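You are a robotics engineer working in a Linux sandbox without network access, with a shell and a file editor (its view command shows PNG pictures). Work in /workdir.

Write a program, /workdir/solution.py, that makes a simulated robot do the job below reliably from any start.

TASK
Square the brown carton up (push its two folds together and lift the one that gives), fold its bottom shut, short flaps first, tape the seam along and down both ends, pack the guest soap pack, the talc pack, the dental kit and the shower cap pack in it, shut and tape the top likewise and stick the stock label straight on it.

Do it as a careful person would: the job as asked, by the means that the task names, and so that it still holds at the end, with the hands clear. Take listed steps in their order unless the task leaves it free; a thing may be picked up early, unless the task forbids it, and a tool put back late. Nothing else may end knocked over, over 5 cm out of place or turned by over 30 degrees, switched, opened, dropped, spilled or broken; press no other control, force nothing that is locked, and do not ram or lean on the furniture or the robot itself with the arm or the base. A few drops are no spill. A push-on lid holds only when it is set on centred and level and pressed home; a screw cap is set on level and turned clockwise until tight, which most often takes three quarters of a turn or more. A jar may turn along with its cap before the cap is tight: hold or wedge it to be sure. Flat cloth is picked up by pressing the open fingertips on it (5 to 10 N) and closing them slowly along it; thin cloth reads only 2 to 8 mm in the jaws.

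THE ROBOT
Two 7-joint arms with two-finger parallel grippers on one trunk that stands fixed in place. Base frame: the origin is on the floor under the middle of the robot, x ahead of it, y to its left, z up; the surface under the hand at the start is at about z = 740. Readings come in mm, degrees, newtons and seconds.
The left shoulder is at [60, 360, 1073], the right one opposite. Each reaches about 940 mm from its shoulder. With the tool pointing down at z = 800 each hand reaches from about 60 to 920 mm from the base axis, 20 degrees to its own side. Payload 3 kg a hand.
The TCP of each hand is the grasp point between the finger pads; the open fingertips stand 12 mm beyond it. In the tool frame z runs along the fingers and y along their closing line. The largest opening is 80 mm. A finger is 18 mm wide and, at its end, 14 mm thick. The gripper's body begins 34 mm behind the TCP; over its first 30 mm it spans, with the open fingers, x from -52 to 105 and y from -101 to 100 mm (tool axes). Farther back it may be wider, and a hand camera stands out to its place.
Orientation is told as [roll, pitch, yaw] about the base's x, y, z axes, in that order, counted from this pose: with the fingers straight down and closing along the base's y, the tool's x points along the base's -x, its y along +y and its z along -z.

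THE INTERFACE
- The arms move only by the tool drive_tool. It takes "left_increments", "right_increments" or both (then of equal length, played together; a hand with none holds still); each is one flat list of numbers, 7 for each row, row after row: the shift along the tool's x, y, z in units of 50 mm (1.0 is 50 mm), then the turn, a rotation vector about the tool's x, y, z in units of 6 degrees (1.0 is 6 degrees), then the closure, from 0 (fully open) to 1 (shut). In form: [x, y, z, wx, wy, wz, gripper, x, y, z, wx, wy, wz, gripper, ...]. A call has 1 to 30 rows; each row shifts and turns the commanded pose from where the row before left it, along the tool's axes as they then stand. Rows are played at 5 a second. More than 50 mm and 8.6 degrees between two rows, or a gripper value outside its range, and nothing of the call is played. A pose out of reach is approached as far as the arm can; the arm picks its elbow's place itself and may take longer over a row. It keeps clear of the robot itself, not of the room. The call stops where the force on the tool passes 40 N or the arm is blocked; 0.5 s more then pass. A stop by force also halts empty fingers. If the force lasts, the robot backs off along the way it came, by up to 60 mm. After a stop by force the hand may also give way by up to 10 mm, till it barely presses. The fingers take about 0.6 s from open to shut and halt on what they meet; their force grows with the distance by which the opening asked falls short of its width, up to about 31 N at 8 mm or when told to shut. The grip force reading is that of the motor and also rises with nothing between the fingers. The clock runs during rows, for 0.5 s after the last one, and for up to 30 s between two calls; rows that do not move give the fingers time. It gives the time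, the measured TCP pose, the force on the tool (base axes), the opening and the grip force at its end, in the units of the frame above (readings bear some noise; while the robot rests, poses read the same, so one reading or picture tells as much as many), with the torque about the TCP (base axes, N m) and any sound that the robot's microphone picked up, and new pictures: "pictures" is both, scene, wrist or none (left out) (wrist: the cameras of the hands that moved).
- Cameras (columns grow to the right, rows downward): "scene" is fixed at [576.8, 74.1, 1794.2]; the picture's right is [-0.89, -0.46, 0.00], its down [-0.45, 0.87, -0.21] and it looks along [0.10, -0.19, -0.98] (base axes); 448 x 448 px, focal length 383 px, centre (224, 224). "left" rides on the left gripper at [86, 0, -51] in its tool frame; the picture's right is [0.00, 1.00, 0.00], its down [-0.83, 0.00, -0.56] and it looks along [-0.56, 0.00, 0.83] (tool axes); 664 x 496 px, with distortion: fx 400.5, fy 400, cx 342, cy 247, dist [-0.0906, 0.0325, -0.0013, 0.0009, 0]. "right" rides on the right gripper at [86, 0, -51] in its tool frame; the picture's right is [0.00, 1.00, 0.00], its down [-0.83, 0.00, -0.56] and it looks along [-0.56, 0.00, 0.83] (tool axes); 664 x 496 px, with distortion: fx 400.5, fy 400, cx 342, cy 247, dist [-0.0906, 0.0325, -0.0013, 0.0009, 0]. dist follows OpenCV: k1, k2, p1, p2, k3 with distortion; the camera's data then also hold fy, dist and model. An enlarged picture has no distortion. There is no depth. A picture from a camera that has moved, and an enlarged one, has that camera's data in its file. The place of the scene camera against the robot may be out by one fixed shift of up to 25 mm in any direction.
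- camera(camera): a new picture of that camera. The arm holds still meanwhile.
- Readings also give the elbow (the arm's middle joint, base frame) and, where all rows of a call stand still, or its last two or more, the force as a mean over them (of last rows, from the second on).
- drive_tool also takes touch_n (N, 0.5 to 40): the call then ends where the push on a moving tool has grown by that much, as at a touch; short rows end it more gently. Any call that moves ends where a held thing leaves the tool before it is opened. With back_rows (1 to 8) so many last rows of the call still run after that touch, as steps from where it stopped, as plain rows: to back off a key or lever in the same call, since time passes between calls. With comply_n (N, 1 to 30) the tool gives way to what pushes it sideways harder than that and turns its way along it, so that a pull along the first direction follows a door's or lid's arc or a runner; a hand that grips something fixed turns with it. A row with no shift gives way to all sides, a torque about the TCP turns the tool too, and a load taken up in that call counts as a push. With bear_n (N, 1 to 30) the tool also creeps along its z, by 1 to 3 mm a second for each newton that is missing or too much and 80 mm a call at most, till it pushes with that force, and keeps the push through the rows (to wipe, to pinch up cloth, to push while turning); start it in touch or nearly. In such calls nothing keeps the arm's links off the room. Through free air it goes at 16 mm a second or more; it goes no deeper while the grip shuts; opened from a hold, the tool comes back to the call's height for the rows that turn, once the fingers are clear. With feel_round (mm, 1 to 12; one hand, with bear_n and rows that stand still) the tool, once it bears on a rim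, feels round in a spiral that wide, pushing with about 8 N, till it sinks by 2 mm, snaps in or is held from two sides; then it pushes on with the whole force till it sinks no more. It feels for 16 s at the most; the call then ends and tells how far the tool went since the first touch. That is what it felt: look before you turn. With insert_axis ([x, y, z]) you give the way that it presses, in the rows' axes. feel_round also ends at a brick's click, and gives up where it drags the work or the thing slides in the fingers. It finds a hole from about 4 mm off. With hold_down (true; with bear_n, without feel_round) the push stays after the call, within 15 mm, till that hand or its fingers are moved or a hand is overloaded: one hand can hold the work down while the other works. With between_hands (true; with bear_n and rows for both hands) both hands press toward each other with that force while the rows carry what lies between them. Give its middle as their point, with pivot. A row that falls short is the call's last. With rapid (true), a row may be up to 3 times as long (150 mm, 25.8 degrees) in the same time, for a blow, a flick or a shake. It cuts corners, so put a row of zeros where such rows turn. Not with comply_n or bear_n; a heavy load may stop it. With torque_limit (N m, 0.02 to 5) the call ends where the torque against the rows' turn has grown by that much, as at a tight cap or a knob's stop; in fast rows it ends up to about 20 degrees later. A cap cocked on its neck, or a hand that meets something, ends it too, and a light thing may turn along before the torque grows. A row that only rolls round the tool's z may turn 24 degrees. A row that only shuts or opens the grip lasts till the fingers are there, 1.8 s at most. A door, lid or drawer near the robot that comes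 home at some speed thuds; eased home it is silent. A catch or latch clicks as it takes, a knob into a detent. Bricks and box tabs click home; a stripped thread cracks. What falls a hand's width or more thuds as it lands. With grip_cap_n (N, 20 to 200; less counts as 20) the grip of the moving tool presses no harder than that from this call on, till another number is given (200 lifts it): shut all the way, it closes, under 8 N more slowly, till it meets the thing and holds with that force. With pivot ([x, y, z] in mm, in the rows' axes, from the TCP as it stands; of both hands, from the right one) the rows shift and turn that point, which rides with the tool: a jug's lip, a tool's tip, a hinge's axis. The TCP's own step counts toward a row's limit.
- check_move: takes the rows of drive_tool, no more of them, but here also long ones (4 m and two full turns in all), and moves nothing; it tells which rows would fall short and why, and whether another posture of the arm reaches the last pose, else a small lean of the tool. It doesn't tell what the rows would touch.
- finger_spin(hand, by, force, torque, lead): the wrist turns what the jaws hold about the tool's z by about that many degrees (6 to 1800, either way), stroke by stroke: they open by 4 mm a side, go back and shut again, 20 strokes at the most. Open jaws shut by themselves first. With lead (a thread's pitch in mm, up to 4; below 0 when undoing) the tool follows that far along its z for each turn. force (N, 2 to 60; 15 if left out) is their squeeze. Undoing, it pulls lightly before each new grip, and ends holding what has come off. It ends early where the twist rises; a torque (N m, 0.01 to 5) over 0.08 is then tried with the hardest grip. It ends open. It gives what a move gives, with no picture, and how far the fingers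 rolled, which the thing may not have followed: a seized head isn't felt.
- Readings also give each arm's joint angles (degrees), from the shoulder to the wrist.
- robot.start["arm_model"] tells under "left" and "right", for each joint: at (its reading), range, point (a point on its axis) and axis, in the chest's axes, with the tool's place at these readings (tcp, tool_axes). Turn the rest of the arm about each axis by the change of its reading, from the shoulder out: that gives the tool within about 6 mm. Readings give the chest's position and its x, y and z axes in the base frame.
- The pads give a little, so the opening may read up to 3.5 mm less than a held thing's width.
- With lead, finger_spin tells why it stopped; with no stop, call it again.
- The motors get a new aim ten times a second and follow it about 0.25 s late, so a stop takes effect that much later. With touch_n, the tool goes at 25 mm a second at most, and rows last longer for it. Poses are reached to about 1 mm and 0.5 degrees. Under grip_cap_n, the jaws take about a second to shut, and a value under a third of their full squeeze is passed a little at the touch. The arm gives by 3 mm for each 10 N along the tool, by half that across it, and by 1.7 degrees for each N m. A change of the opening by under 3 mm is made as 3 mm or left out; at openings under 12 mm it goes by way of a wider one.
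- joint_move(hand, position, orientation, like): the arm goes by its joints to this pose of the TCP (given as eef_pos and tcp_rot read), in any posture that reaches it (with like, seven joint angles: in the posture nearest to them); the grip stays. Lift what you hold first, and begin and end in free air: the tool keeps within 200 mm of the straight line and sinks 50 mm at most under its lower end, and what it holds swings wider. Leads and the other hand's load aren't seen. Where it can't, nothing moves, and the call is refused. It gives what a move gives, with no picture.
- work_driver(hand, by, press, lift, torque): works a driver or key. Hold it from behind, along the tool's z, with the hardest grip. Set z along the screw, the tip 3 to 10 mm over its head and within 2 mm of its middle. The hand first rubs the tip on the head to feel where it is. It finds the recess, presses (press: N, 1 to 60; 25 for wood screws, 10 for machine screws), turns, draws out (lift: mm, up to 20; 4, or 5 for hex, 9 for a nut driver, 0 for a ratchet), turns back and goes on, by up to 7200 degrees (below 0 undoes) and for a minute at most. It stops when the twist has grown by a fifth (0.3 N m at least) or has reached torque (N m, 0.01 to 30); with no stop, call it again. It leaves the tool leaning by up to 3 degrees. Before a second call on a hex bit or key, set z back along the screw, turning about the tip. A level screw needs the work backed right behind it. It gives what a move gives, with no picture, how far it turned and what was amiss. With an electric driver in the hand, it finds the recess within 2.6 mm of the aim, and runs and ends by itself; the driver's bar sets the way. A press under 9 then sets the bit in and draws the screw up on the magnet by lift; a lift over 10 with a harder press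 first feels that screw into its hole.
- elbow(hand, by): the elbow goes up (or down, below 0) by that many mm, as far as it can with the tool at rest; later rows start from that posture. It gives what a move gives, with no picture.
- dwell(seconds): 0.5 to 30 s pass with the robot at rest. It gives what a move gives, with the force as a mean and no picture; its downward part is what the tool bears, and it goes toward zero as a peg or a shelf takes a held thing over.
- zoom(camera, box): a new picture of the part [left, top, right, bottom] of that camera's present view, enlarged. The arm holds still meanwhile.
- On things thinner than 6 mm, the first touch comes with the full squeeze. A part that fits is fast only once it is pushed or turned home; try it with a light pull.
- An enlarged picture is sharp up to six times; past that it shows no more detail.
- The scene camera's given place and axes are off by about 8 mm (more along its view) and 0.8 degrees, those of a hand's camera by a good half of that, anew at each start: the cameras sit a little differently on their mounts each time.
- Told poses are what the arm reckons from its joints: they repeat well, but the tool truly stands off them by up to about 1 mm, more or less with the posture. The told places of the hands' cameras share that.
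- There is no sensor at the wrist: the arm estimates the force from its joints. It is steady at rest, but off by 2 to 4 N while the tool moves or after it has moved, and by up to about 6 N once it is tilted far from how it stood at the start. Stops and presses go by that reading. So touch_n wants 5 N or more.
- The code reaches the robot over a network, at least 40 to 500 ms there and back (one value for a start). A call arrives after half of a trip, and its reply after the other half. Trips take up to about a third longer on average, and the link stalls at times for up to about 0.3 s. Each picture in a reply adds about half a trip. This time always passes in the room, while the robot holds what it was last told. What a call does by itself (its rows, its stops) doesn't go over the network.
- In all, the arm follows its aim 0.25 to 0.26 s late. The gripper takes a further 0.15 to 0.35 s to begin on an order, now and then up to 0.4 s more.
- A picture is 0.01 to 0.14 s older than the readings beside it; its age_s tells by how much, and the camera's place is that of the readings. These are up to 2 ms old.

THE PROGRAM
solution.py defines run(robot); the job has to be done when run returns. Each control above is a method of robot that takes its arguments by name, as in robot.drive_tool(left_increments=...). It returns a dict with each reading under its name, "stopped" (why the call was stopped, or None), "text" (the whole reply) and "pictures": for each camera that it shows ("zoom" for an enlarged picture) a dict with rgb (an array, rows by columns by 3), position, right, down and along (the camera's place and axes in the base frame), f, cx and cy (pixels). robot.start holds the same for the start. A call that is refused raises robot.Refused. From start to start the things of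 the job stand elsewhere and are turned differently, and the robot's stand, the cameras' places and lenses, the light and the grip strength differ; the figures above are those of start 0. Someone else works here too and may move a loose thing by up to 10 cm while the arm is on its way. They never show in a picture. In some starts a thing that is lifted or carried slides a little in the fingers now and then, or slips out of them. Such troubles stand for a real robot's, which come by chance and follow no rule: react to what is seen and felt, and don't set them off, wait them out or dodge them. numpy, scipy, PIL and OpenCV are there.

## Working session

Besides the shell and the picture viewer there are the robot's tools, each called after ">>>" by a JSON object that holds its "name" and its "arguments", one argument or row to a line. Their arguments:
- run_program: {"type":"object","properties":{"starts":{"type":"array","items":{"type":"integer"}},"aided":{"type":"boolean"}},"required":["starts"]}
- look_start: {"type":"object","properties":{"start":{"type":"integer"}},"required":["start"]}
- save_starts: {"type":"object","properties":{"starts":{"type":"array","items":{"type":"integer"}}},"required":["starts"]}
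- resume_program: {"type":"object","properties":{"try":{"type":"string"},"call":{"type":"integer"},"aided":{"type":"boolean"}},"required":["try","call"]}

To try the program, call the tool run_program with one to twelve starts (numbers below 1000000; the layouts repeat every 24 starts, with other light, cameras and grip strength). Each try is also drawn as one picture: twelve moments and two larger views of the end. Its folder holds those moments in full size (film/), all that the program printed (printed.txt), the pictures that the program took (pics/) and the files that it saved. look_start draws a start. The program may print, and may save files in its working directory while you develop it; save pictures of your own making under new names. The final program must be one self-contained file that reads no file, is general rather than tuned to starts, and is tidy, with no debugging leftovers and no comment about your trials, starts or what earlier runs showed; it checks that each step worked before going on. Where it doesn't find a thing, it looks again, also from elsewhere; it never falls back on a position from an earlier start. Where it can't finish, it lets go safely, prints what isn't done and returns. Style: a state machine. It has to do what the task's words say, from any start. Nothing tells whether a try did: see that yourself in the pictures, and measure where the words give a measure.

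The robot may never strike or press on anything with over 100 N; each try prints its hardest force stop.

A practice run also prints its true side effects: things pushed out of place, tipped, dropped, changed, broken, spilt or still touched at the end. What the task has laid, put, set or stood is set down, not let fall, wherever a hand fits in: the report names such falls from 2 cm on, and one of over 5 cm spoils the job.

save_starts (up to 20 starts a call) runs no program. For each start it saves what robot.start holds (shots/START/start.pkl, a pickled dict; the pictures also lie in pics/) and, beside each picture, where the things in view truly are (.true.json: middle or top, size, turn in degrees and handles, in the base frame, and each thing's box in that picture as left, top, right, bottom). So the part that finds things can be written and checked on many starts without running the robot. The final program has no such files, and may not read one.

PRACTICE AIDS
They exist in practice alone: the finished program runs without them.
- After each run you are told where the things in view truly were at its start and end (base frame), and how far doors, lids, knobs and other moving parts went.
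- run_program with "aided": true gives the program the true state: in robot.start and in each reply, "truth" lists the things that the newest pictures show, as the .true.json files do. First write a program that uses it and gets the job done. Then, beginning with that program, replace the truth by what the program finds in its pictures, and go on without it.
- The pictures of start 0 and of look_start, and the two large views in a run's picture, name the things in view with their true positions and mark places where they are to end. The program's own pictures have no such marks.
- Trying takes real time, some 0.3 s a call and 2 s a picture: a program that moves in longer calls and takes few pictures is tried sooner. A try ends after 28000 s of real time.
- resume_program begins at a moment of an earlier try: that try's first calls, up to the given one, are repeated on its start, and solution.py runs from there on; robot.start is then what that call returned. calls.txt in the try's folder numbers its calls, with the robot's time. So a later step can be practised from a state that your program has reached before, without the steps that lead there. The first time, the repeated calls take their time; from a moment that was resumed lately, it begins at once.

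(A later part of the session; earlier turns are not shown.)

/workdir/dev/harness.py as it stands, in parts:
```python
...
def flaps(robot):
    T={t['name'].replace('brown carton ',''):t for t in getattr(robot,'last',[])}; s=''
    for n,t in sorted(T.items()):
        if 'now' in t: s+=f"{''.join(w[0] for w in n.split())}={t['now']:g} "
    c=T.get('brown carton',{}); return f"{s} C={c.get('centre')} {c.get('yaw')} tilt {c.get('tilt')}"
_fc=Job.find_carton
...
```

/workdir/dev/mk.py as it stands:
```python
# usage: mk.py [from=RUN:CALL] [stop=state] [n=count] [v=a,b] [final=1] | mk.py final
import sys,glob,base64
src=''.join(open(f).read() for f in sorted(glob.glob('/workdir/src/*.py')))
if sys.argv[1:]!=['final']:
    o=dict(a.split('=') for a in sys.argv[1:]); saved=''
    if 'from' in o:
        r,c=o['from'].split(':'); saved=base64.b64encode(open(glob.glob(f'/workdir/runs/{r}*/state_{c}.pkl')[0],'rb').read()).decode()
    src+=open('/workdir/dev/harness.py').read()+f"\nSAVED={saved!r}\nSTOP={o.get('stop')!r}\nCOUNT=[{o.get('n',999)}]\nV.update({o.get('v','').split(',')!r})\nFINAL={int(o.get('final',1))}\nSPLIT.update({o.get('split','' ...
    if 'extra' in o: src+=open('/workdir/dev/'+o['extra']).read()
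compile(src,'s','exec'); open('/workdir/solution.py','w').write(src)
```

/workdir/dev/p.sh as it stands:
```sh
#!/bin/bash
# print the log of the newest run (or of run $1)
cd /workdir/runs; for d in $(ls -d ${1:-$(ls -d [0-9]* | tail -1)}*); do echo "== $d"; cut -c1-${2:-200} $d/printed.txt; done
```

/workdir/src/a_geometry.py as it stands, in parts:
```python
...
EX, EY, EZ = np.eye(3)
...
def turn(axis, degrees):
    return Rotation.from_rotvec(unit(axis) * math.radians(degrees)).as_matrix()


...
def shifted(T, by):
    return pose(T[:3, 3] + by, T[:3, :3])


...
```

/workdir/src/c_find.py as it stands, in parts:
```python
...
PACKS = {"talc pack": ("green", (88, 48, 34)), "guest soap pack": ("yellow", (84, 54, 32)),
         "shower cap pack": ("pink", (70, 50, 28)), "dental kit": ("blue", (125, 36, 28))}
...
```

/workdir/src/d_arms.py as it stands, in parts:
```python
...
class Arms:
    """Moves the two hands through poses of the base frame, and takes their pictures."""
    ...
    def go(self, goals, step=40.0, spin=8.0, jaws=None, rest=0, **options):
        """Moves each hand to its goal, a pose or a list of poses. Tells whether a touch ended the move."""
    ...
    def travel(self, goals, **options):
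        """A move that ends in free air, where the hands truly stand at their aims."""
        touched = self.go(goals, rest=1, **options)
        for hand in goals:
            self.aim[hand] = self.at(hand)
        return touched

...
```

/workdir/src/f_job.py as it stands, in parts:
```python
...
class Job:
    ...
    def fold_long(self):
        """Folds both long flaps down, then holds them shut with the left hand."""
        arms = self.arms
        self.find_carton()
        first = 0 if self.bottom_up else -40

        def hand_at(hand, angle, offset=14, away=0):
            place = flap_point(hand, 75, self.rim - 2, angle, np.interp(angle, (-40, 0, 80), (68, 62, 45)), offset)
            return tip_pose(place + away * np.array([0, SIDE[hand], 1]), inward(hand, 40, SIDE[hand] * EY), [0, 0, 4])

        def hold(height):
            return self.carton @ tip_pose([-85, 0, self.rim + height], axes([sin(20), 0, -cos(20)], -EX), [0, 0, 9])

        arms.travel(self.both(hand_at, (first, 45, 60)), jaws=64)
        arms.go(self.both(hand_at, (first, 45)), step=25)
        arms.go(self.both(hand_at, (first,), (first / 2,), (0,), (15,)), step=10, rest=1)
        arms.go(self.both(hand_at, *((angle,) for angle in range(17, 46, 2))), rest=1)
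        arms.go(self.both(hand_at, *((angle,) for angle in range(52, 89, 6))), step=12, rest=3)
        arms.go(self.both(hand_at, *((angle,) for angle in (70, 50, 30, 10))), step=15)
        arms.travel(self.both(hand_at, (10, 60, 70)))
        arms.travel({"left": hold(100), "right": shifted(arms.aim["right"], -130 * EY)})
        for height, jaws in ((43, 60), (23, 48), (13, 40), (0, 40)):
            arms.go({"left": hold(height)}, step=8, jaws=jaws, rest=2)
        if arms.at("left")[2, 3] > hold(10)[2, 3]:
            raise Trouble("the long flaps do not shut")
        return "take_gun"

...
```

View /workdir/runs/058_start6/film.png

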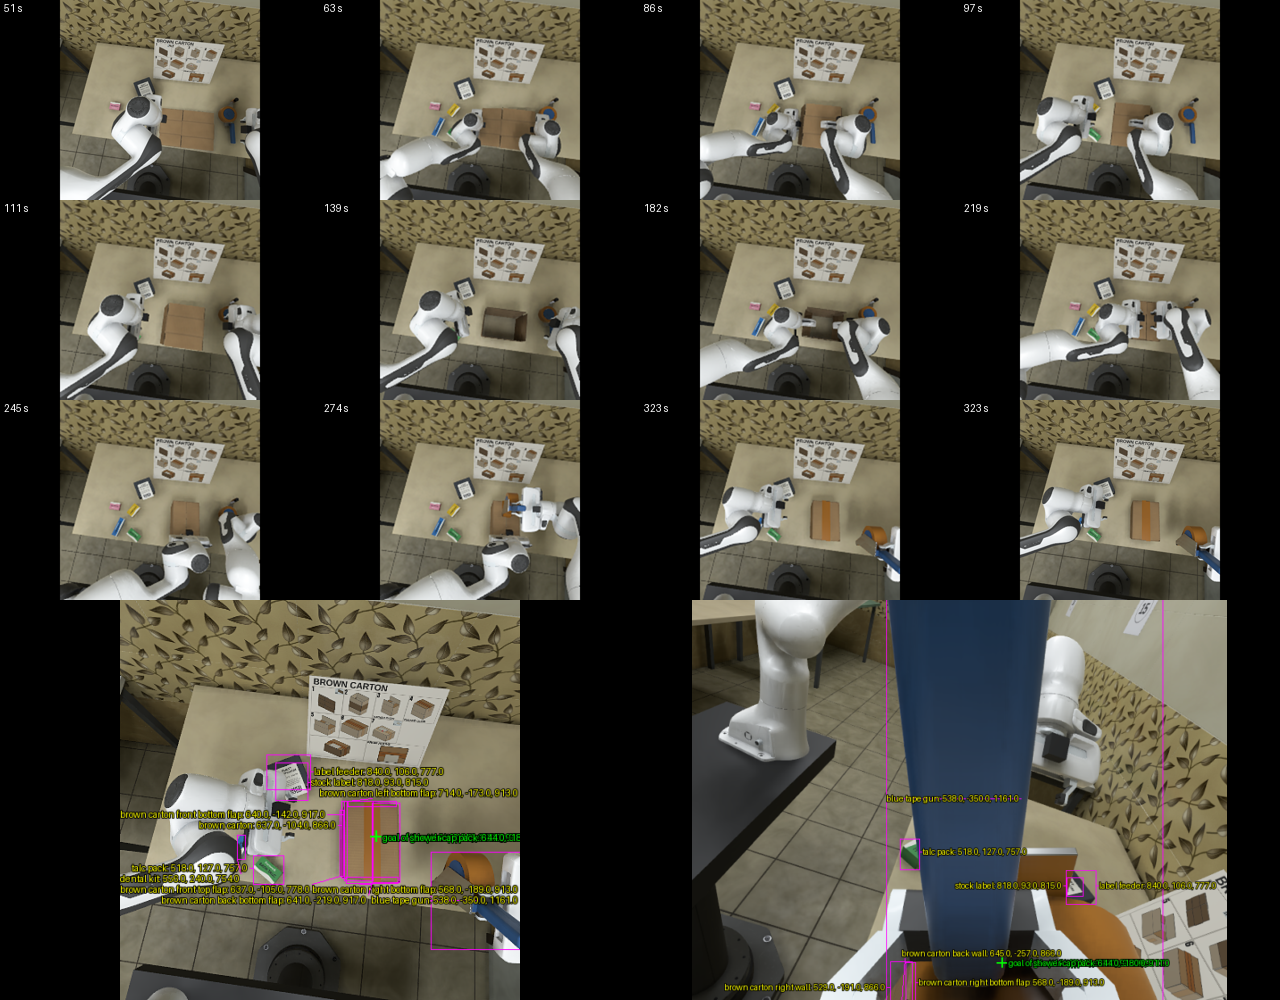

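```bash
cd /workdir; python3 dev/mk.py from=058:135 stop=fold_short v=put_gun_back,flip,splay,pack
```

```text
(no output)
```

>>> {"name": "resume_program", "arguments": {
  "try": "058_start6",
  "call": 135,
  "aided": true
}}

```text
start 6: the program ran to its end; ended at 540 s after 104 calls; force stops 0; side effects: none; picture: runs/059_start6/film.png
truly, at the start (base frame, mm): brown carton middle [594.0, -94.0, 742.0], turned -78.0 degrees; guest soap pack middle [638.0, 109.0, 756.0], turned 29.0 degrees; brown carton inside top [551.0, -104.0, 818.0], turned -78.0 degrees; talc pack middle [518.0, 127.0, 757.0], turned -121.0 degrees; dental kit middle [556.0, 240.0, 754.0], turned -16.0 degrees; shower cap pack middle [693.0, 293.0, 754.0], turned 89.0 degrees; stock label middle [818.0, 93.0, 815.0], turned -61.0 degrees; brown carton back bottom flap middle [538.0, -259.0, 751.0], turned to 0.0 degrees (shut 90.0, open 0.0); brown carton back wall middle [625.0, -241.0, 751.0], turned to 178.0 degrees (shut 90.0, open 0.0); brown carton front bottom flap middle [508.0, -113.0, 742.0], turned to 0.0 degrees (shut 90.0, open 0.0); brown carton left bottom flap middle [504.0, -78.0, 748.0], turned to 0.0 degrees (shut 90.0, open 0.0); brown carton left wall middle [587.0, -60.0, 748.0], turned to 2.0 degrees (shut 90.0, open 0.0); brown carton back top flap middle [712.0, -223.0, 751.0], turned to 0.0 degrees (shut 90.0, open 0.0); brown carton front top flap middle [681.0, -76.0, 742.0], turned to 0.0 degrees (shut 90.0, open 0.0); brown carton left top flap middle [670.0, -43.0, 748.0], turned to 0.0 degrees (shut 90.0, open 0.0); blue tape gun middle [701.0, -497.0, 769.0], turned 4.0 degrees
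truly, at the end (base frame, mm): brown carton middle [709.0, -188.0, 792.0], turned -96.0 degrees; dental kit middle [639.0, -184.0, 819.0], turned -6.0 degrees; shower cap pack middle [639.0, -183.0, 791.0], turned 174.0 degrees; stock label middle [818.0, 93.0, 815.0], turned -61.0 degrees; brown carton front top flap middle [731.0, -190.0, 874.0], turned to -36.0 degrees (shut 90.0, open 0.0); brown carton back top flap middle [533.0, -175.0, 874.0], turned to -36.9 degrees (shut 90.0, open 0.0); brown carton right top flap middle [619.0, -317.0, 869.0], turned to -37.8 degrees (shut 90.0, open 0.0); brown carton left top flap middle [645.0, -48.0, 870.0], turned to -37.3 degrees (shut 90.0, open 0.0); brown carton back wall middle [555.0, -178.0, 792.0], turned to 92.3 degrees (shut 90.0, open 0.0); brown carton right wall middle [621.0, -294.0, 792.0], turned to 87.7 degrees (shut 90.0, open 0.0); brown carton left wall middle [643.0, -71.0, 792.0], turned to 87.7 degrees (shut 90.0, open 0.0); brown carton front bottom flap middle [671.0, -184.0, 742.0], turned to 90.2 degrees (shut 90.0, open 0.0); brown carton back bottom flap middle [593.0, -182.0, 742.0], turned to 90.0 degrees (shut 90.0, open 0.0); brown carton left bottom flap middle [641.0, -109.0, 746.0], turned to 89.8 degrees (shut 90.0, open 0.0); blue tape gun middle [703.0, -498.0, 769.0], turned 4.0 degrees; label feeder middle [840.0, 106.0, 777.0], turned -61.0 degrees
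truly, parts that move: brown carton back bottom flap turns from 90 (shut) to 0 (open) degrees: 0 at the start, 0 to 90.3 on the way, 90 at the end; brown carton back wall turns from 90 (shut) to 0 (open) degrees: 178 at the start, 90.2 to 178 on the way, 92.3 at the end; brown carton front bottom flap turns from 90 (shut) to 0 (open) degrees: 0 at the start, -0.2 to 90.3 on the way, 90.2 at the end; brown carton left bottom flap turns from 90 (shut) to 0 (open) degrees: 0 at the start, 0 to 143.3 on the way, 89.8 at the end; brown carton left wall turns from 90 (shut) to 0 (open) degrees: 2 at the start, 2 to 89.8 on the way, 87.7 at the end; brown carton back top flap turns from 90 (shut) to 0 (open) degrees: 0 at the start, -74.6 to 1.2 on the way, -36.9 at the end; brown carton front top flap turns from 90 (shut) to 0 (open) degrees: 0 at the start, -73.7 to 1.2 on the way, -36 at the end; brown carton left top flap turns from 90 (shut) to 0 (open) degrees: 0 at the start, -75.2 to 0 on the way, -37.3 at the end
 613. -520. 1056.] e=[ 0.  -0.4 -0.1] F=[-1.5  0.3  0.7] o=80.0  
    #210 L p=[692. 294. 876.] e=[ 0.  -0.1 -0.3] F=[-0.6 -1.4 -0.3] o=79.8  
    #212 L p=[693. 294. 796.] e=[-0.5  0.1  0.4] F=[ 0.4 -2.   0.2] o=73.8  
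    #213 L p=[693. 293. 767.] e=[-0.4 -0.4  0.6] F=[-0.2 -2.   0.8] o=73.8  
    #214 L p=[693. 294. 766.] e=[-0.4 -0.1  0.1] F=[-0.1 -2.1  0.9] o=48.5  
    #216 L p=[ 640. -182.  955.] e=[ 1.2  0.  -0.3] F=[-0.7  0.2  0. ] o=48.5  
    #217 L p=[ 640. -183.  858.] e=[ 0.5 -0.3  0.8] F=[-0.1 -1.3  0.4] o=48.5  
    #218 L p=[ 640. -183.  829.] e=[ 0.4 -0.3  0.4] F=[-0.8 -0.6  1.7] o=48.5  
    #219 L p=[ 640. -182.  804.] e=[0.4 0.  1.2] F=[-0.5 -0.3  3.6] o=48.5  
    #220 L p=[ 640. -182.  803.] e=[0.3 0.1 0.3] F=[-0.7 -1.1  2.5] o=59.5  
    #221 L p=[ 639. -182.  867.] e=[-0.1  0.   0.3] F=[-1.5  0.  -0.6] o=59.5  
    #222 L p=[ 640. -182.  976.] e=[0.4 0.4 0.5] F=[-0.8 -0.5  0.9] o=59.5  
[pack] call 222 t=510
    #223 L p=[ 651.   23. 1054.] e=[-0.9  0.  -1.5] F=[-0.4 -0.4 -1.1] o=80.0 R p=[ 611. -386. 1056.] e=[0.2 0.5 0.3] F=[-1.3 -0.6  2. ] o=80.0  
    carton [ 633.4 -183.3] -5.7 s=0.62 | btf=-36.9 ftf=-36 lbf=89.9 ltf=-37.3 lw=87.7 rbf=89.9 rtf=-37.8 rw=87.7  C=[709.0, -188.0, 792.0] -96.0 tilt 90
    #226 R p=[ 610. -517. 1056.] e=[-0.6 -0.5 -0.1] F=[-0.6 -0.1  2.7] o=80.0  
    #227 L p=[556. 241. 877.] e=[0.3 0.7 0.7] F=[-0.4 -0.7  1. ] o=80.0  
    #229 L p=[557. 240. 796.] e=[-0.   0.1 -0.2] F=[-0.1 -1.4  1.9] o=60.0  
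    #230 L p=[557. 239. 766.] e=[ 0.5 -0.7 -0.4] F=[-0.3 -0.1  1.4] o=60.0  
    #231 L p=[558. 239. 766.] e=[ 0.6 -0.4 -0.3] F=[-0.2 -0.   1.3] o=35.0  
    #232 L p=[ 640. -184.  954.] e=[-1.1 -0.2 -1.3] F=[-0.5 -0.2  0.5] o=35.0  
    #233 L p=[ 641. -185.  881.] e=[-0.7 -1.   0. ] F=[-0.3 -0.3 -0.1] o=35.0  
    #234 L p=[ 641. -184.  853.] e=[-0.6 -0.1 -0.3] F=[-0.6  0.6 -0.1] o=35.0  
    #235 L p=[ 641. -185.  832.] e=[0. 0. 0.] F=[-0.9 -0.1  1.5] o=35.0  stopped in row 7 (left hand): the force on the tool changed by as much as was asked; the commanded pose now lies on the row's line, as far along as the tool got
    #236 L p=[ 640. -184.  831.] e=[-1.1  1.  -0.7] F=[-0.8 -0.9  1.2] o=45.0  
    #237 L p=[ 641. -184.  890.] e=[-0.6  0.6 -0.6] F=[-1.2 -0.1  0. ] o=45.0  
    #238 L p=[ 642. -184.  976.] e=[ 0.9 -0.3  0.5] F=[-1.1  0.1  0.8] o=45.0  
STOP at fold_short 238
END 238 540.0
bbf=90 btf=-36.9 bw=92.3 fbf=90.2 ftf=-36 ltf=-37.3 lw=87.7 rtf=-37.8 rw=87.7  C=[709.0, -188.0, 792.0] -96.0 tilt 90
```

```bash
cd /workdir; dev/p.sh 059 150 | head -72; python3 dev/mk.py from=059:238 v=label,smooth_label
```

```text
== 059_start6
[put_gun_back] call 135 t=323
    #136 R p=[ 671. -518.  796.] e=[-2.2 -1.3 -0.1] F=[-1.3  1.1 -2.1] o=22.0  
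    #137 R p=[ 675. -517.  770.] e=[ 1.3 -0.4  3.5] F=[-1.  -0.8  4.5] o=22.0  
    #138 R p=[ 674. -517.  770.] e=[ 0.8 -0.2  3.5] F=[-0.6  0.8  1.7] o=56.0  
    #139 R p=[ 674. -517. 1032.] e=[ 0.3 -0.1  0.5] F=[-0.9  1.2  2.5] o=56.0  
[flip] call 139 t=335
    #140 L p=[ 623.   24. 1057.] e=[-0.4  0.3  0.8] F=[-0.2 -0.7 -0.3] o=80.0 R p=[ 656. -387. 1056.] e=[-0.5 -0.2 -0.2] F=[-1.6 -0.5  1.1] o=80.0  
    carton [ 643.6 -182.5] 4.7 s=0.66 | bbf=90.1 btf=0.6 bw=92.3 fbf=90.3 ftf=1.2 lbf=90 lw=87.7 rbf=90 rw=87.7  C=[637.0, -104.0, 866.0] -175.0 tilt 
    #143 L p=[631. -31. 961.] e=[ 0.2  0.4 -0.7] F=[-0.6 -1.6  0.8] o=60.0 R p=[ 656. -334.  963.] e=[ 0.3 -0.5  0.7] F=[-1.  -0.4  0.7] o=60.0  
    #144 L p=[634. -76. 860.] e=[-1.3 -0.4 -0.6] F=[-0.9 -1.   0.5] o=60.0 R p=[ 652. -289.  861.] e=[-0.4  0.3 -0.5] F=[-1.6 -0.   0.1] o=60.0  
    #145 L p=[636. -91. 861.] e=[0.2 3.8 0.1] F=[-2.8  8.1  0.4] o=60.0 R p=[ 651. -275.  861.] e=[ 0.5 -5.1  0.1] F=[-0.9 -9.4  0.7] o=60.0  
    #147 L p=[636. -89. 815.] e=[-0.4  4.3 -0.3] F=[-0.5  6.8  1.1] o=60.0 R p=[ 650. -276.  815.] e=[-0.5 -4.2 -0.4] F=[-0.3 -9.7  1.1] o=60.0  
    #148 L p=[636. -89. 807.] e=[0.1 4.2 0. ] F=[-0.5  6.   0.7] o=60.0 R p=[ 651. -276.  807.] e=[ 0.  -4.5  0.3] F=[-0.7 -8.   1.6] o=60.0  
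    #149 L p=[632. -65. 807.] e=[-1.3  0.   0.1] F=[-1.  -2.3  0.8] o=60.0 R p=[ 653. -300.  807.] e=[-0.5  0.3 -0.4] F=[-1.2  0.6  1.1] o=60.0  
    #150 L p=[629. -20. 996.] e=[-1.2 -0.5  0.5] F=[-1.5 -0.9 -0.8] o=60.0 R p=[ 657. -345.  995.] e=[-0.2  0.5 -0.2] F=[-1.7 -0.6 -0.2] o=60.0  
[splay] call 150 t=367
    #151 L p=[ 628.   23. 1056.] e=[ 1.  -0.1 -0.3] F=[ 0.4 -1.   0.6] o=80.0 R p=[ 660. -387. 1056.] e=[-0.3  0.5  0.2] F=[-0.2 -0.6  1.9] o=80.0  
    carton [ 642.2 -184. ] 5.8 s=0.65 | btf=0.6 bw=92.3 fbf=90.3 ftf=0.7 ltf=0 lw=87.7 rtf=-0 rw=87.7  C=[634.0, -106.0, 792.0] 5.0 tilt 90
    #154 L p=[ 634. -105.  998.] e=[-0.5  0.7  0.2] F=[ 0.1  0.  -0.9] o=56.0 R p=[ 650. -263.  997.] e=[-0.1 -0.9 -0.9] F=[-1.1 -1.1  2.4] o=56.0  
    #155 L p=[ 636. -129.  910.] e=[-0.2 -1.3  0. ] F=[-1.5 -0.8 -0.3] o=56.0 R p=[ 649. -240.  910.] e=[0.7 0.1 0.3] F=[-1.7 -0.2  2.3] o=56.0  
    #156 L p=[628. -54. 876.] e=[-0.7 -2.5  2.6] F=[-0.4 -7.   4.6] o=56.0 R p=[ 656. -315.  876.] e=[0.3 1.8 1.9] F=[-2.1  4.1  6.1] o=56.0  
    #157 L p=[632. -83. 997.] e=[-0.1 -0.5 -0.1] F=[ 0.1 -1.8 -0.9] o=56.0 R p=[ 653. -285.  997.] e=[0.6 0.5 0.3] F=[-1.7 -0.4  1. ] o=56.0  
[turn_carton] call 157 t=383
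    carton [ 643.8 -184.6] 5.6 s=0.60 | btf=-37.1 bw=92.3 fbf=90.2 ftf=-36.2 ltf=0 lw=87.7 rtf=-0 rw=87.7  C=[633.0, -108.0, 792.0] 6.0 tilt 90
[splay] call 166 t=401
    #167 L p=[ 636.   26. 1056.] e=[ 0.   0.3 -0.2] F=[ 0.7 -1.2 -1. ] o=80.0 R p=[ 636. -386. 1057.] e=[-0.3  0.3  1.1] F=[-0.4 -1.2  2. ] o=80.0  
    carton [ 632.1 -181.7] -3.1 s=0.65 | btf=-36.9 ftf=-36.1 lbf=89.9 ltf=-0.1 lw=87.7 rbf=89.9 rtf=-0 rw=87.7  C=[709.0, -181.0, 792.0] -93.0 tilt 90
    #170 L p=[638. -68. 994.] e=[-0.6 -0.2  0. ] F=[ 0.  -0.8 -1.1] o=56.0 R p=[ 626. -295.  994.] e=[ 0.4  0.4 -0.3] F=[-1.5 -1.3  1.8] o=56.0  
    #171 L p=[637. -90. 906.] e=[ 0.3  0.1 -0.3] F=[-0.3 -1.   0.2] o=56.0 R p=[ 628. -273.  907.] e=[ 0.7 -0.3  1. ] F=[-1.8 -1.1  2.3] o=56.0  
    #172 L p=[642. -14. 871.] e=[ 0.7 -0.7  1.3] F=[-0.2 -4.5  3.4] o=56.0 R p=[ 623. -349.  870.] e=[0.3 0.8 0.5] F=[-1.8  3.   5.1] o=56.0  
    #173 L p=[640. -44. 993.] e=[0.5 0.7 0.1] F=[-1.1 -1.6 -0.6] o=56.0 R p=[ 624. -319.  993.] e=[-0.3 -0.5  0.1] F=[-1.5  0.   1.9] o=56.0  
[pack] call 173 t=414
    #174 L p=[ 643.   24. 1056.] e=[-0.1 -0.  -0.3] F=[-0.2 -1.3 -0.8] o=80.0 R p=[ 621. -387. 1056.] e=[ 0. -0.  0.] F=[-0.7  0.2  2.3] o=80.0  
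    carton [ 632.9 -181.8] -6.0 s=0.64 | btf=-36.9 ftf=-36 lbf=89.9 ltf=-37.3 lw=87.7 rbf=89.9 rtf=-37.9 rw=87.7  C=[709.0, -186.0, 792.0] -96.0 tilt 
    #177 R p=[ 621. -517. 1056.] e=[0.3 0.  0.3] F=[-1.4  0.4  2.4] o=80.0  
    #178 L p=[517. 126. 882.] e=[-0.8 -0.2  0.5] F=[-0.2  0.6  1.2] o=80.0  
    #180 L p=[517. 127. 801.] e=[ 0.3  0.4 -0.6] F=[-1.7  0.1  1.8] o=72.0  
    #181 L p=[518. 127. 771.] e=[ 0.8  0.7 -0.8] F=[-0.9 -1.   2.5] o=72.0  
    #182 L p=[518. 127. 771.] e=[ 0.8  0.6 -0.7] F=[-0.9 -1.   2.4] o=47.0  
    #183 L p=[ 646. -161.  954.] e=[ 0.6 -0.4 -1.4] F=[-0.6  0.6  0.5] o=47.0  
    #184 L p=[ 646. -138.  843.] e=[-0.  -0.6  1.2] F=[-1.3  0.1  0.7] o=47.0  
    #185 L p=[ 646. -138.  814.] e=[ 0.1 -0.1 -0.2] F=[-1.5 -0.3  0.4] o=47.0  
    #186 L p=[ 645. -138.  788.] e=[-0.6 -0.1  0.1] F=[-1.5  1.2  1.1] o=47.0  
    #187 L p=[ 645. -138.  788.] e=[-0.6 -0.1  0.1] F=[-1.4  1.3  1.6] o=57.0  
    #188 L p=[ 645. -138.  852.] e=[-0.6  0.3  0.2] F=[-0.2  0.1 -1.1] o=57.0  
    #189 L p=[ 645. -161.  974.] e=[-0.5 -1.1 -0.7] F=[-1.  -0.5  0.9] o=57.0  
[pack] call 189 t=441
    #190 L p=[ 654.   24. 1057.] e=[0.1 0.4 0.6] F=[-0.2 -1.1  1. ] o=80.0 R p=[ 611. -386. 1056.] e=[-0.3  1.  -0.1] F=[-0.9 -0.9  2.1] o=80.0  
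    carton [ 633.4 -184.1] -5.7 s=0.62 | btf=-36.9 ftf=-36 lbf=89.9 ltf=-37.3 lw=87.7 rbf=89.9 rtf=-37.8 rw=87.7  C=[709.0, -188.0, 792.0] -96.0 tilt 
    #193 R p=[ 611. -516. 1056.] e=[ 0.  -0.5  0.4] F=[-1.4  0.1  1.2] o=80.0  
    #194 L p=[682. 161. 880.] e=[ 0.6  0.9 -0.1] F=[ 0.4 -1.7  0.3] o=80.0  
    #196 L p=[682. 159. 800.] e=[0.4 0.1 0.4] F=[-0.9 -0.2  0.9] o=80.0  
    #197 L p=[682. 159. 770.] e=[ 0.3 -0.1  0.1] F=[ 0.2 -0.6  1.1] o=80.0  
    #198 L p=[682. 159. 770.] e=[ 0.4 -0.   0.1] F=[ 0.2 -0.5  1. ] o=53.8  
    #199 L p=[ 641. -188.  955.] e=[ 0.3 -0.3 -0.1] F=[-1.  -0.7  0.2] o=53.8  
    #200 L p=[ 641. -190.  830.] e=[-0.  -0.6 -0.9] F=[-1.6 -0.4  0.3] o=53.8  
    #201 L p=[ 641. -190.  803.] e=[-0.  -0.6 -0.1] F=[-0.7 -0.5  0.2] o=53.8  
    #202 L p=[ 641. -190.  796.] e=[0. 0. 0.] F=[-1.2 -0.5  2.2] o=53.8  stopped in row 5 (left hand): the force on the tool changed by as much as was
    #203 L p=[ 641. -190.  796.] e=[0.1 0.  0. ] F=[-0.7 -0.2  1.7] o=62.8  
    #204 L p=[ 641. -190.  840.] e=[-0.1  0.4 -0.8] F=[-0.7 -0.7  0. ] o=62.8  
    #205 L p=[ 641. -187.  975.] e=[ 0.5  0.8 -0.1] F=[-1.  -0.6  0.3] o=62.8  
[pack] call 205 t=472
    #206 L p=[ 653.   21. 1055.] e=[-0.5  0.5 -0.9] F=[ 0.2 -0.9 -0.7] o=79.8 R p=[ 613. -390. 1056.] e=[ 0.2 -0.8  0. ] F=[-0.7 -0.6  1.5] o=80.0  
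    carton [ 631.4 -181.6] -5.7 s=0.61 | btf=-36.9 ftf=-36 lbf=89.9 ltf=-37.3 lw=87.7 rbf=89.9 rtf=-37.8 rw=87.7  C=[709.0, -188.0, 792.0] -96.0 tilt 
    #209 R p=[ 613. -520. 1056.] e=[ 0.  -0.4 -0.1] F=[-1.5  0.3  0.7] o=80.0  
    #210 L p=[692. 294. 876.] e=[ 0.  -0.1 -0.3] F=[-0.6 -1.4 -0.3] o=79.8  
    #212 L p=[693. 294. 796.] e=[-0.5  0.1  0.4] F=[ 0.4 -2.   0.2] o=73.8  
    #213 L p=[693. 293. 767.] e=[-0.4 -0.4  0.6] F=[-0.2 -2.   0.8] o=73.8  
    #214 L p=[693. 294. 766.] e=[-0.4 -0.1  0.1] F=[-0.1 -2.1  0.9] o=48.5  
    #216 L p=[ 640. -182.  955.] e=[ 1.2  0.  -0.3] F=[-0.7  0.2  0. ] o=48.5  
    #217 L p=[ 640. -183.  858.] e=[ 0.5 -0.3  0.8] F=[-0.1 -1.3  0.4] o=48.5  
```

>>> {"name": "resume_program", "arguments": {
  "try": "059_start6",
  "call": 238,
  "aided": true
}}

```text
start 6: the program ran to its end; ended at 637 s after 34 calls; force stops 0; side effects: gc carton back top is still touched; gc carton front top is still touched; picture: runs/060_start6/film.png
truly, at the start (base frame, mm): brown carton middle [594.0, -94.0, 742.0], turned -78.0 degrees; guest soap pack middle [638.0, 109.0, 756.0], turned 29.0 degrees; brown carton inside top [551.0, -104.0, 818.0], turned -78.0 degrees; talc pack middle [518.0, 127.0, 757.0], turned -121.0 degrees; dental kit middle [556.0, 240.0, 754.0], turned -16.0 degrees; shower cap pack middle [693.0, 293.0, 754.0], turned 89.0 degrees; stock label middle [818.0, 93.0, 815.0], turned -61.0 degrees; brown carton back bottom flap middle [538.0, -259.0, 751.0], turned to 0.0 degrees (shut 90.0, open 0.0); brown carton back wall middle [625.0, -241.0, 751.0], turned to 178.0 degrees (shut 90.0, open 0.0); brown carton front bottom flap middle [508.0, -113.0, 742.0], turned to 0.0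 degrees (shut 90.0, open 0.0); brown carton left bottom flap middle [504.0, -78.0, 748.0], turned to 0.0 degrees (shut 90.0, open 0.0); brown carton left wall middle [587.0, -60.0, 748.0], turned to 2.0 degrees (shut 90.0, open 0.0); brown carton back top flap middle [712.0, -223.0, 751.0], turned to 0.0 degrees (shut 90.0, open 0.0); brown carton front top flap middle [681.0, -76.0, 742.0], turned to 0.0 degrees (shut 90.0, open 0.0); brown carton left top flap middle [670.0, -43.0, 748.0], turned to 0.0 degrees (shut 90.0, open 0.0); blue tape gun middle [701.0, -497.0, 769.0], turned 4.0 degrees
truly, at the end (base frame, mm): brown carton middle [638.0, -242.0, 792.0], turned 180.0 degrees; guest soap pack middle [629.0, -173.0, 762.0], turned 88.0 degrees; talc pack middle [690.0, -169.0, 765.0], turned 87.0 degrees; dental kit middle [635.0, -169.0, 820.0], turned -92.0 degrees; shower cap pack middle [637.0, -169.0, 791.0], turned 88.0 degrees; stock label middle [818.0, 93.0, 815.0], turned -61.0 degrees; brown carton right top flap middle [563.0, -165.0, 840.0], turned to 89.4 degrees (shut 90.0, open 0.0); brown carton right wall middle [525.0, -164.0, 793.0], turned to 88.9 degrees (shut 90.0, open 0.0); brown carton front top flap middle [638.0, -206.0, 854.0], turned to 73.3 degrees (shut 90.0, open 0.0); brown carton back top flap middle [636.0, -127.0, 848.0], turned to 84.6 degrees (shut 90.0, open 0.0); brown carton right bottom flap middle [563.0, -163.0, 746.0], turned to 89.7 degrees (shut 90.0, open 0.0); brown carton back wall middle [636.0, -88.0, 794.0], turned to 91.1 degrees (shut 90.0, open 0.0); brown carton front bottom flap middle [638.0, -203.0, 742.0], turned to 90.0 degrees (shut 90.0, open 0.0); brown carton left top flap middle [711.0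, -167.0, 840.0], turned to 89.2 degrees (shut 90.0, open 0.0); brown carton back bottom flap middle [636.0, -126.0, 743.0], turned to 90.0 degrees (shut 90.0, open 0.0); brown carton left wall middle [749.0, -165.0, 793.0], turned to 88.9 degrees (shut 90.0, open 0.0)
truly, parts that move: brown carton back bottom flap turns from 90 (shut) to 0 (open) degrees: 0 at the start, 0 to 90.1 on the way, 90 at the end; brown carton back wall turns from 90 (shut) to 0 (open) degrees: 178 at the start, 91.1 to 178 on the way, 91.1 at the end; brown carton front bottom flap turns from 90 (shut) to 0 (open) degrees: 0 at the start, 0 to 90.3 on the way, 90 at the end; brown carton left bottom flap turns from 90 (shut) to 0 (open) degrees: 0 at the start, 0 to 90 on the way, 89.7 at the end; brown carton left wall turns from 90 (shut) to 0 (open) degrees: 2 at the start, 2 to 88.9 on the way, 88.9 at the end; brown carton back top flap turns from 90 (shut) to 0 (open) degrees: 0 at the start, -36.2 to 84.6 on the way, 84.6 at the end; brown carton front top flap turns from 90 (shut) to 0 (open) degrees: 0 at the start, -72.2 to 83.2 on the way, 73.3 at the end; brown carton left top flap turns from 90 (shut) to 0 (open) degrees: 0 at the start, -74.3 to 138.8 on the way, 89.2 at the end
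[fold_short] call 238 t=538
    carton [ 633.8 -179.6] -5.4 s=0.61 | btf=-36.2 ftf=-35.3 lbf=89.8 ltf=-36.6 lw=87.7 rbf=89.8 rtf=-36.7 rw=87.7  C=[711.0, -184.0, 792.0] -95.0 tilt 90
[turn_carton] call 247 t=589
    carton [ 635.9 -181.3] -4.1 s=0.63 | bbf=90 btf=-36.2 bw=92.3 ftf=-35.2 lbf=89.7 ltf=84.1 lw=87.7 rbf=89.7 rtf=86.5 rw=87.7  C=[711.0, -183.0, 792.0] -95.0 tilt 90
[fold_long] call 256 t=605
    carton [ 639.  -179.7] 4.7 s=0.59 | bbf=90 btf=-30 bw=92.3 fbf=90 ftf=-35.2 ltf=84 lw=87.7 rtf=86.4 rw=87.7  C=[648.0, -255.0, 792.0] -175.0 tilt 90
Traceback (most recent call last):
  File "solution.py", line 1356, in run
    try: job.run(name)
         ~~~~~~~^^^^^^
  File "solution.py", line 1273, in run
    state = getattr(self, state)()
  File "solution.py", line 1346, in g
    r=f(self)
  File "solution.py", line 1110, in fold_long
    raise Trouble("the long flaps do not shut")
<run_path>.Trouble: the long flaps do not shut

END 271 636.8
bbf=90 btf=84.6 bw=91.1 ftf=73.3 ltf=89.2 lw=88.9 rbf=89.7 rtf=89.4 rw=88.9  C=[638.0, -242.0, 792.0] 180.0 tilt 89
```

```bash
cd /workdir; python3 - <<'E'
p='dev/harness.py'; s=open(p).read()
s=s.replace("""    c=T.get('brown carton',{}); return f"{s} C={c.get('centre')} {c.get('yaw')} tilt {c.get('tilt')}\"""","""    c=T.get('brown carton',{}); m=T.get('inside top'); s=s.replace('bw=','W=')
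    s=' '.join(w for w in s.split() if not w.startswith(('lw','rw')) or 'W=' not in s)
    if m and c:
        s+=f" M={m['centre'][:2]} {c.get('yaw')} t{c.get('tilt')}"
        for n in PACKS:
            if n in T and np.linalg.norm(np.array(T[n]['centre'][:2])-m['centre'][:2])<110:
                d=turn(EZ,-c['yaw'])@(np.array(T[n]['centre'])-[*m['centre'][:2],740]); s+=f" {n[:3]}={d.round().tolist()}t{T[n].get('tilt')}"
        return s
    return f"{s} C={c.get('centre')} {c.get('yaw')} tilt {c.get('tilt')}\"""")
open(p,'w').write(s)
E
python3 dev/mk.py from=060:256 stop=take_gun v=fold_long split=fold_long every=4 extra=x1.py 2>&1 | tail -1; cat > dev/x1.py <<'E'
_g2=Arms.go
def _pgo(self,goals,*a,**o):
    r=_g2(self,goals,*a,**{'pictures':'scene',**o})
    if CUR[0] in V: print('      >',flaps(self.robot))
    return r
Arms.go=_pgo
E
python3 dev/mk.py from=060:256 stop=take_gun v=fold_long extra=x1.py
```

```text
FileNotFoundError: [Errno 2] No such file or directory: '/workdir/dev/x1.py'
```

>>> {"name": "resume_program", "arguments": {
  "try": "060_start6",
  "call": 256,
  "aided": true
}}

```text
start 6: the program ran to its end; ended at 639 s after 16 calls; force stops 0; side effects: gc carton back top is still touched; gc carton front top is still touched; picture: runs/061_start6/film.png
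truly, at the start (base frame, mm): brown carton middle [594.0, -94.0, 742.0], turned -78.0 degrees; guest soap pack middle [638.0, 109.0, 756.0], turned 29.0 degrees; brown carton inside top [551.0, -104.0, 818.0], turned -78.0 degrees; talc pack middle [518.0, 127.0, 757.0], turned -121.0 degrees; dental kit middle [556.0, 240.0, 754.0], turned -16.0 degrees; shower cap pack middle [693.0, 293.0, 754.0], turned 89.0 degrees; stock label middle [818.0, 93.0, 815.0], turned -61.0 degrees; brown carton back bottom flap middle [538.0, -259.0, 751.0], turned to 0.0 degrees (shut 90.0, open 0.0); brown carton back wall middle [625.0, -241.0, 751.0], turned to 178.0 degrees (shut 90.0, open 0.0); brown carton front bottom flap middle [508.0, -113.0, 742.0], turned to 0.0 degrees (shut 90.0, open 0.0); brown carton left bottom flap middle [504.0, -78.0, 748.0], turned to 0.0 degrees (shut 90.0, open 0.0); brown carton left wall middle [587.0, -60.0, 748.0], turned to 2.0 degrees (shut 90.0, open 0.0); brown carton back top flap middle [712.0, -223.0, 751.0], turned to 0.0 degrees (shut 90.0, open 0.0); brown carton front top flap middle [681.0, -76.0, 742.0], turned to 0.0 degrees (shut 90.0, open 0.0); brown carton left top flap middle [670.0, -43.0, 748.0], turned to 0.0 degrees (shut 90.0, open 0.0); blue tape gun middle [701.0, -497.0, 769.0], turned 4.0 degrees
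truly, at the end (base frame, mm): brown carton middle [641.0, -246.0, 792.0], turned -178.0 degrees; guest soap pack middle [629.0, -178.0, 761.0], turned 91.0 degrees; talc pack middle [690.0, -171.0, 764.0], turned 90.0 degrees; dental kit middle [636.0, -173.0, 819.0], turned -89.0 degrees; shower cap pack middle [637.0, -173.0, 791.0], turned 91.0 degrees; stock label middle [818.0, 93.0, 815.0], turned -61.0 degrees; brown carton right top flap middle [563.0, -172.0, 839.0], turned to 89.7 degrees (shut 90.0, open 0.0); brown carton right wall middle [525.0, -174.0, 792.0], turned to 88.8 degrees (shut 90.0, open 0.0); brown carton front top flap middle [640.0, -208.0, 843.0], turned to 89.3 degrees (shut 90.0, open 0.0); brown carton back top flap middle [634.0, -131.0, 843.0], turned to 89.9 degrees (shut 90.0, open 0.0); brown carton right bottom flap middle [563.0, -172.0, 745.0], turned to 89.7 degrees (shut 90.0, open 0.0); brown carton back wall middle [632.0, -93.0, 792.0], turned to 91.2 degrees (shut 90.0, open 0.0); brown carton front bottom flap middle [640.0, -208.0, 742.0], turned to 90.0 degrees (shut 90.0, open 0.0); brown carton back bottom flap middle [634.0, -131.0, 742.0], turned to 90.0 degrees (shut 90.0, open 0.0); brown carton left top flap middle [711.0, -167.0, 839.0], turned to 89.7 degrees (shut 90.0, open 0.0); brown carton left wall middle [749.0, -165.0, 792.0], turned to 88.8 degrees (shut 90.0, open 0.0)
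truly, parts that move: brown carton back bottom flap turns from 90 (shut) to 0 (open) degrees: 0 at the start, 0 to 90 on the way, 90 at the end; brown carton back wall turns from 90 (shut) to 0 (open) degrees: 178 at the start, 91.2 to 178 on the way, 91.2 at the end; brown carton front bottom flap turns from 90 (shut) to 0 (open) degrees: 0 at the start, 0 to 90.1 on the way, 90 at the end; brown carton left bottom flap turns from 90 (shut) to 0 (open) degrees: 0 at the start, 0 to 89.8 on the way, 89.7 at the end; brown carton left wall turns from 90 (shut) to 0 (open) degrees: 2 at the start, 2 to 88.8 on the way, 88.8 at the end; brown carton back top flap turns from 90 (shut) to 0 (open) degrees: 0 at the start, -36.2 to 89.9 on the way, 89.9 at the end; brown carton front top flap turns from 90 (shut) to 0 (open) degrees: 0 at the start, -35.3 to 89.3 on the way, 89.3 at the end; brown carton left top flap turns from 90 (shut) to 0 (open) degrees: 0 at the start, -36.6 to 138.8 on the way, 89.7 at the end
f=90 btf=-30 W=92.3 fbf=90 ftf=-35.2 ltf=84 rtf=86.4 C=[648.0, -255.0, 792.0] -175.0 tilt 90
    #262 L p=[ 631. -105.  907.] e=[0.8 1.  0.8] F=[-0.5  1.8  0.9] o=64.0 R p=[ 644. -259.  907.] e=[ 0.4 -2.   0.6] F=[-0.9 -5.   2.7] o=64.0  
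      > bbf=89.9 btf=20.1 W=92 fbf=90 ftf=9.6 ltf=84.2 rbf=89.7 rtf=86.9 C=[647.0, -253.0, 793.0] -175.0 tilt 90
    #263 L p=[ 633. -129.  894.] e=[1.2 2.3 1.2] F=[0.3 4.6 0.3] o=64.0 R p=[ 642. -232.  896.] e=[ 0.8 -0.6  2.8] F=[-1.2 -4.4  6.7] o=64.0  
      > bbf=89.9 btf=46.3 W=91.2 ftf=35.7 ltf=86.9 rbf=89.7 rtf=87.6 C=[647.0, -250.0, 792.0] -175.0 tilt 90
    #264 L p=[ 635. -147.  865.] e=[1.4 1.4 3.3] F=[-0.2  2.4  5.4] o=64.0 R p=[ 641. -214.  865.] e=[1.1 0.9 3.5] F=[-2.1 -0.4  9. ] o=64.2  
      > bbf=89.9 btf=84.2 W=91.2 ftf=82.8 ltf=89.4 rbf=89.7 rtf=89.4 C=[647.0, -252.0, 792.0] -175.0 tilt 90
    #265 L p=[ 629. -101.  908.] e=[0.  0.1 0.2] F=[ 0.9 -3.  -0.6] o=64.0 R p=[ 644. -262.  908.] e=[0.  0.4 0.2] F=[-2.3  0.2  0.8] o=64.0  
      > bbf=89.9 btf=43.1 W=91.2 ftf=42.1 ltf=87.3 rbf=89.7 rtf=87.4 C=[647.0, -252.0, 792.0] -175.0 tilt 90
    #266 L p=[619.  14. 986.] e=[-0.   0.5  0.6] F=[ 0.9 -1.4 -0.7] o=64.0 R p=[ 655. -377.  987.] e=[0.1 0.2 1.7] F=[-1.8 -1.2  1.1] o=64.0  
      > bbf=89.9 btf=43.1 W=91.2 ftf=42.1 ltf=87.3 rbf=89.7 rtf=87.4 C=[647.0, -252.0, 792.0] -175.0 tilt 90
    #267 L p=[ 549. -190.  953.] e=[-0.1  0.1 -0.4] F=[-0.5 -0.3  0.6] o=64.0 R p=[ 654. -507.  986.] e=[-0.7  0.  -1. ] F=[-1.2  0.2  0.4] o=64.0  
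      > bbf=89.9 btf=43.1 W=91.2 ftf=42.1 ltf=87.3 rbf=89.7 rtf=87.4 C=[647.0, -252.0, 792.0] -175.0 tilt 90
    #268 L p=[ 549. -190.  898.] e=[-0.5 -0.9  1.3] F=[-1.7 -2.5  4.4] o=59.8  
      > bbf=89.9 btf=59.2 W=91.2 ftf=42.1 ltf=87.3 rbf=89.7 rtf=88.3 C=[642.0, -246.0, 793.0] -178.0 tilt 90
    #269 L p=[ 549. -191.  880.] e=[-0.2 -1.1  4. ] F=[-0.9 -1.4  8.2] o=47.8  
      > bbf=89.9 btf=73.4 W=91.2 ftf=59.5 ltf=88.3 rbf=89.7 rtf=88.9 C=[642.0, -246.0, 792.0] -177.0 tilt 90
    #270 L p=[ 549. -191.  871.] e=[-0.3 -1.2  4.3] F=[-0.1 -0.8 10.5] o=39.2  
      > bbf=90 btf=81.1 W=91.2 ftf=73 ltf=89 rbf=89.7 rtf=89.3 C=[641.0, -246.0, 792.0] -178.0 tilt 90
    #271 L p=[ 549. -190.  859.] e=[-0.3 -0.6  5.9] F=[-1.   1.4 12.6] o=38.8  
      > bbf=90 btf=89.9 W=91.2 ftf=89.3 ltf=89.7 rbf=89.7 rtf=89.7 C=[641.0, -246.0, 792.0] -178.0 tilt 90
STOP at take_gun 271
END 271 638.2
bbf=90 btf=89.9 W=91.2 ftf=89.3 ltf=89.7 rbf=89.7 rtf=89.7 C=[641.0, -246.0, 792.0] -178.0 tilt 90
```

```bash
cd /workdir; python3 - <<'E'
p='src/f_job.py'; s=open(p).read()
def rep(a,b,n=1):
    global s
    assert s.count(a)>=1,a
    s=s.replace(a,b)
rep("""        arms.travel({"left": hold(100), "right": shifted(arms.aim["right"], -130 * EY)})
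        for height, jaws in ((43, 60), (23, 48), (13, 40), (0, 40)):
            arms.go({"left": hold(height)}, step=8, jaws=jaws, rest=2)
""","""        arms.travel({"left": hold(100), "right": shifted(arms.aim["right"], -130 * EY)}, jaws=80)
        for height, jaws in ((47, 76), (41, 66), (34, 57), (27, 49), (19, 43), (10, 38), (0, 38)):
            arms.go({"left": hold(height)}, step=8, jaws=jaws, rest=1)
""")
open(p,'w').write(s)
p='dev/harness.py'; s=open(p).read()
rep("m=T.get('inside top'); s=","m=T.get('inside top') or T.get('brown carton inside top'); s=")
open(p,'w').write(s)
E
python3 dev/mk.py from=060:256 v=fold_long,label,smooth_label extra=x1.py; cat > dev/x1.py <<'E'
_g2=Arms.go
def _pgo(self,goals,*a,**o):
    r=_g2(self,goals,*a,**({'pictures':'scene',**o} if CUR[0] in V else o))
    if CUR[0] in V: print('      >',flaps(self.robot))
    return r
Arms.go=_pgo
E
python3 dev/mk.py from=060:256 v=fold_long extra=x1.py
```

```text
(no output)
```

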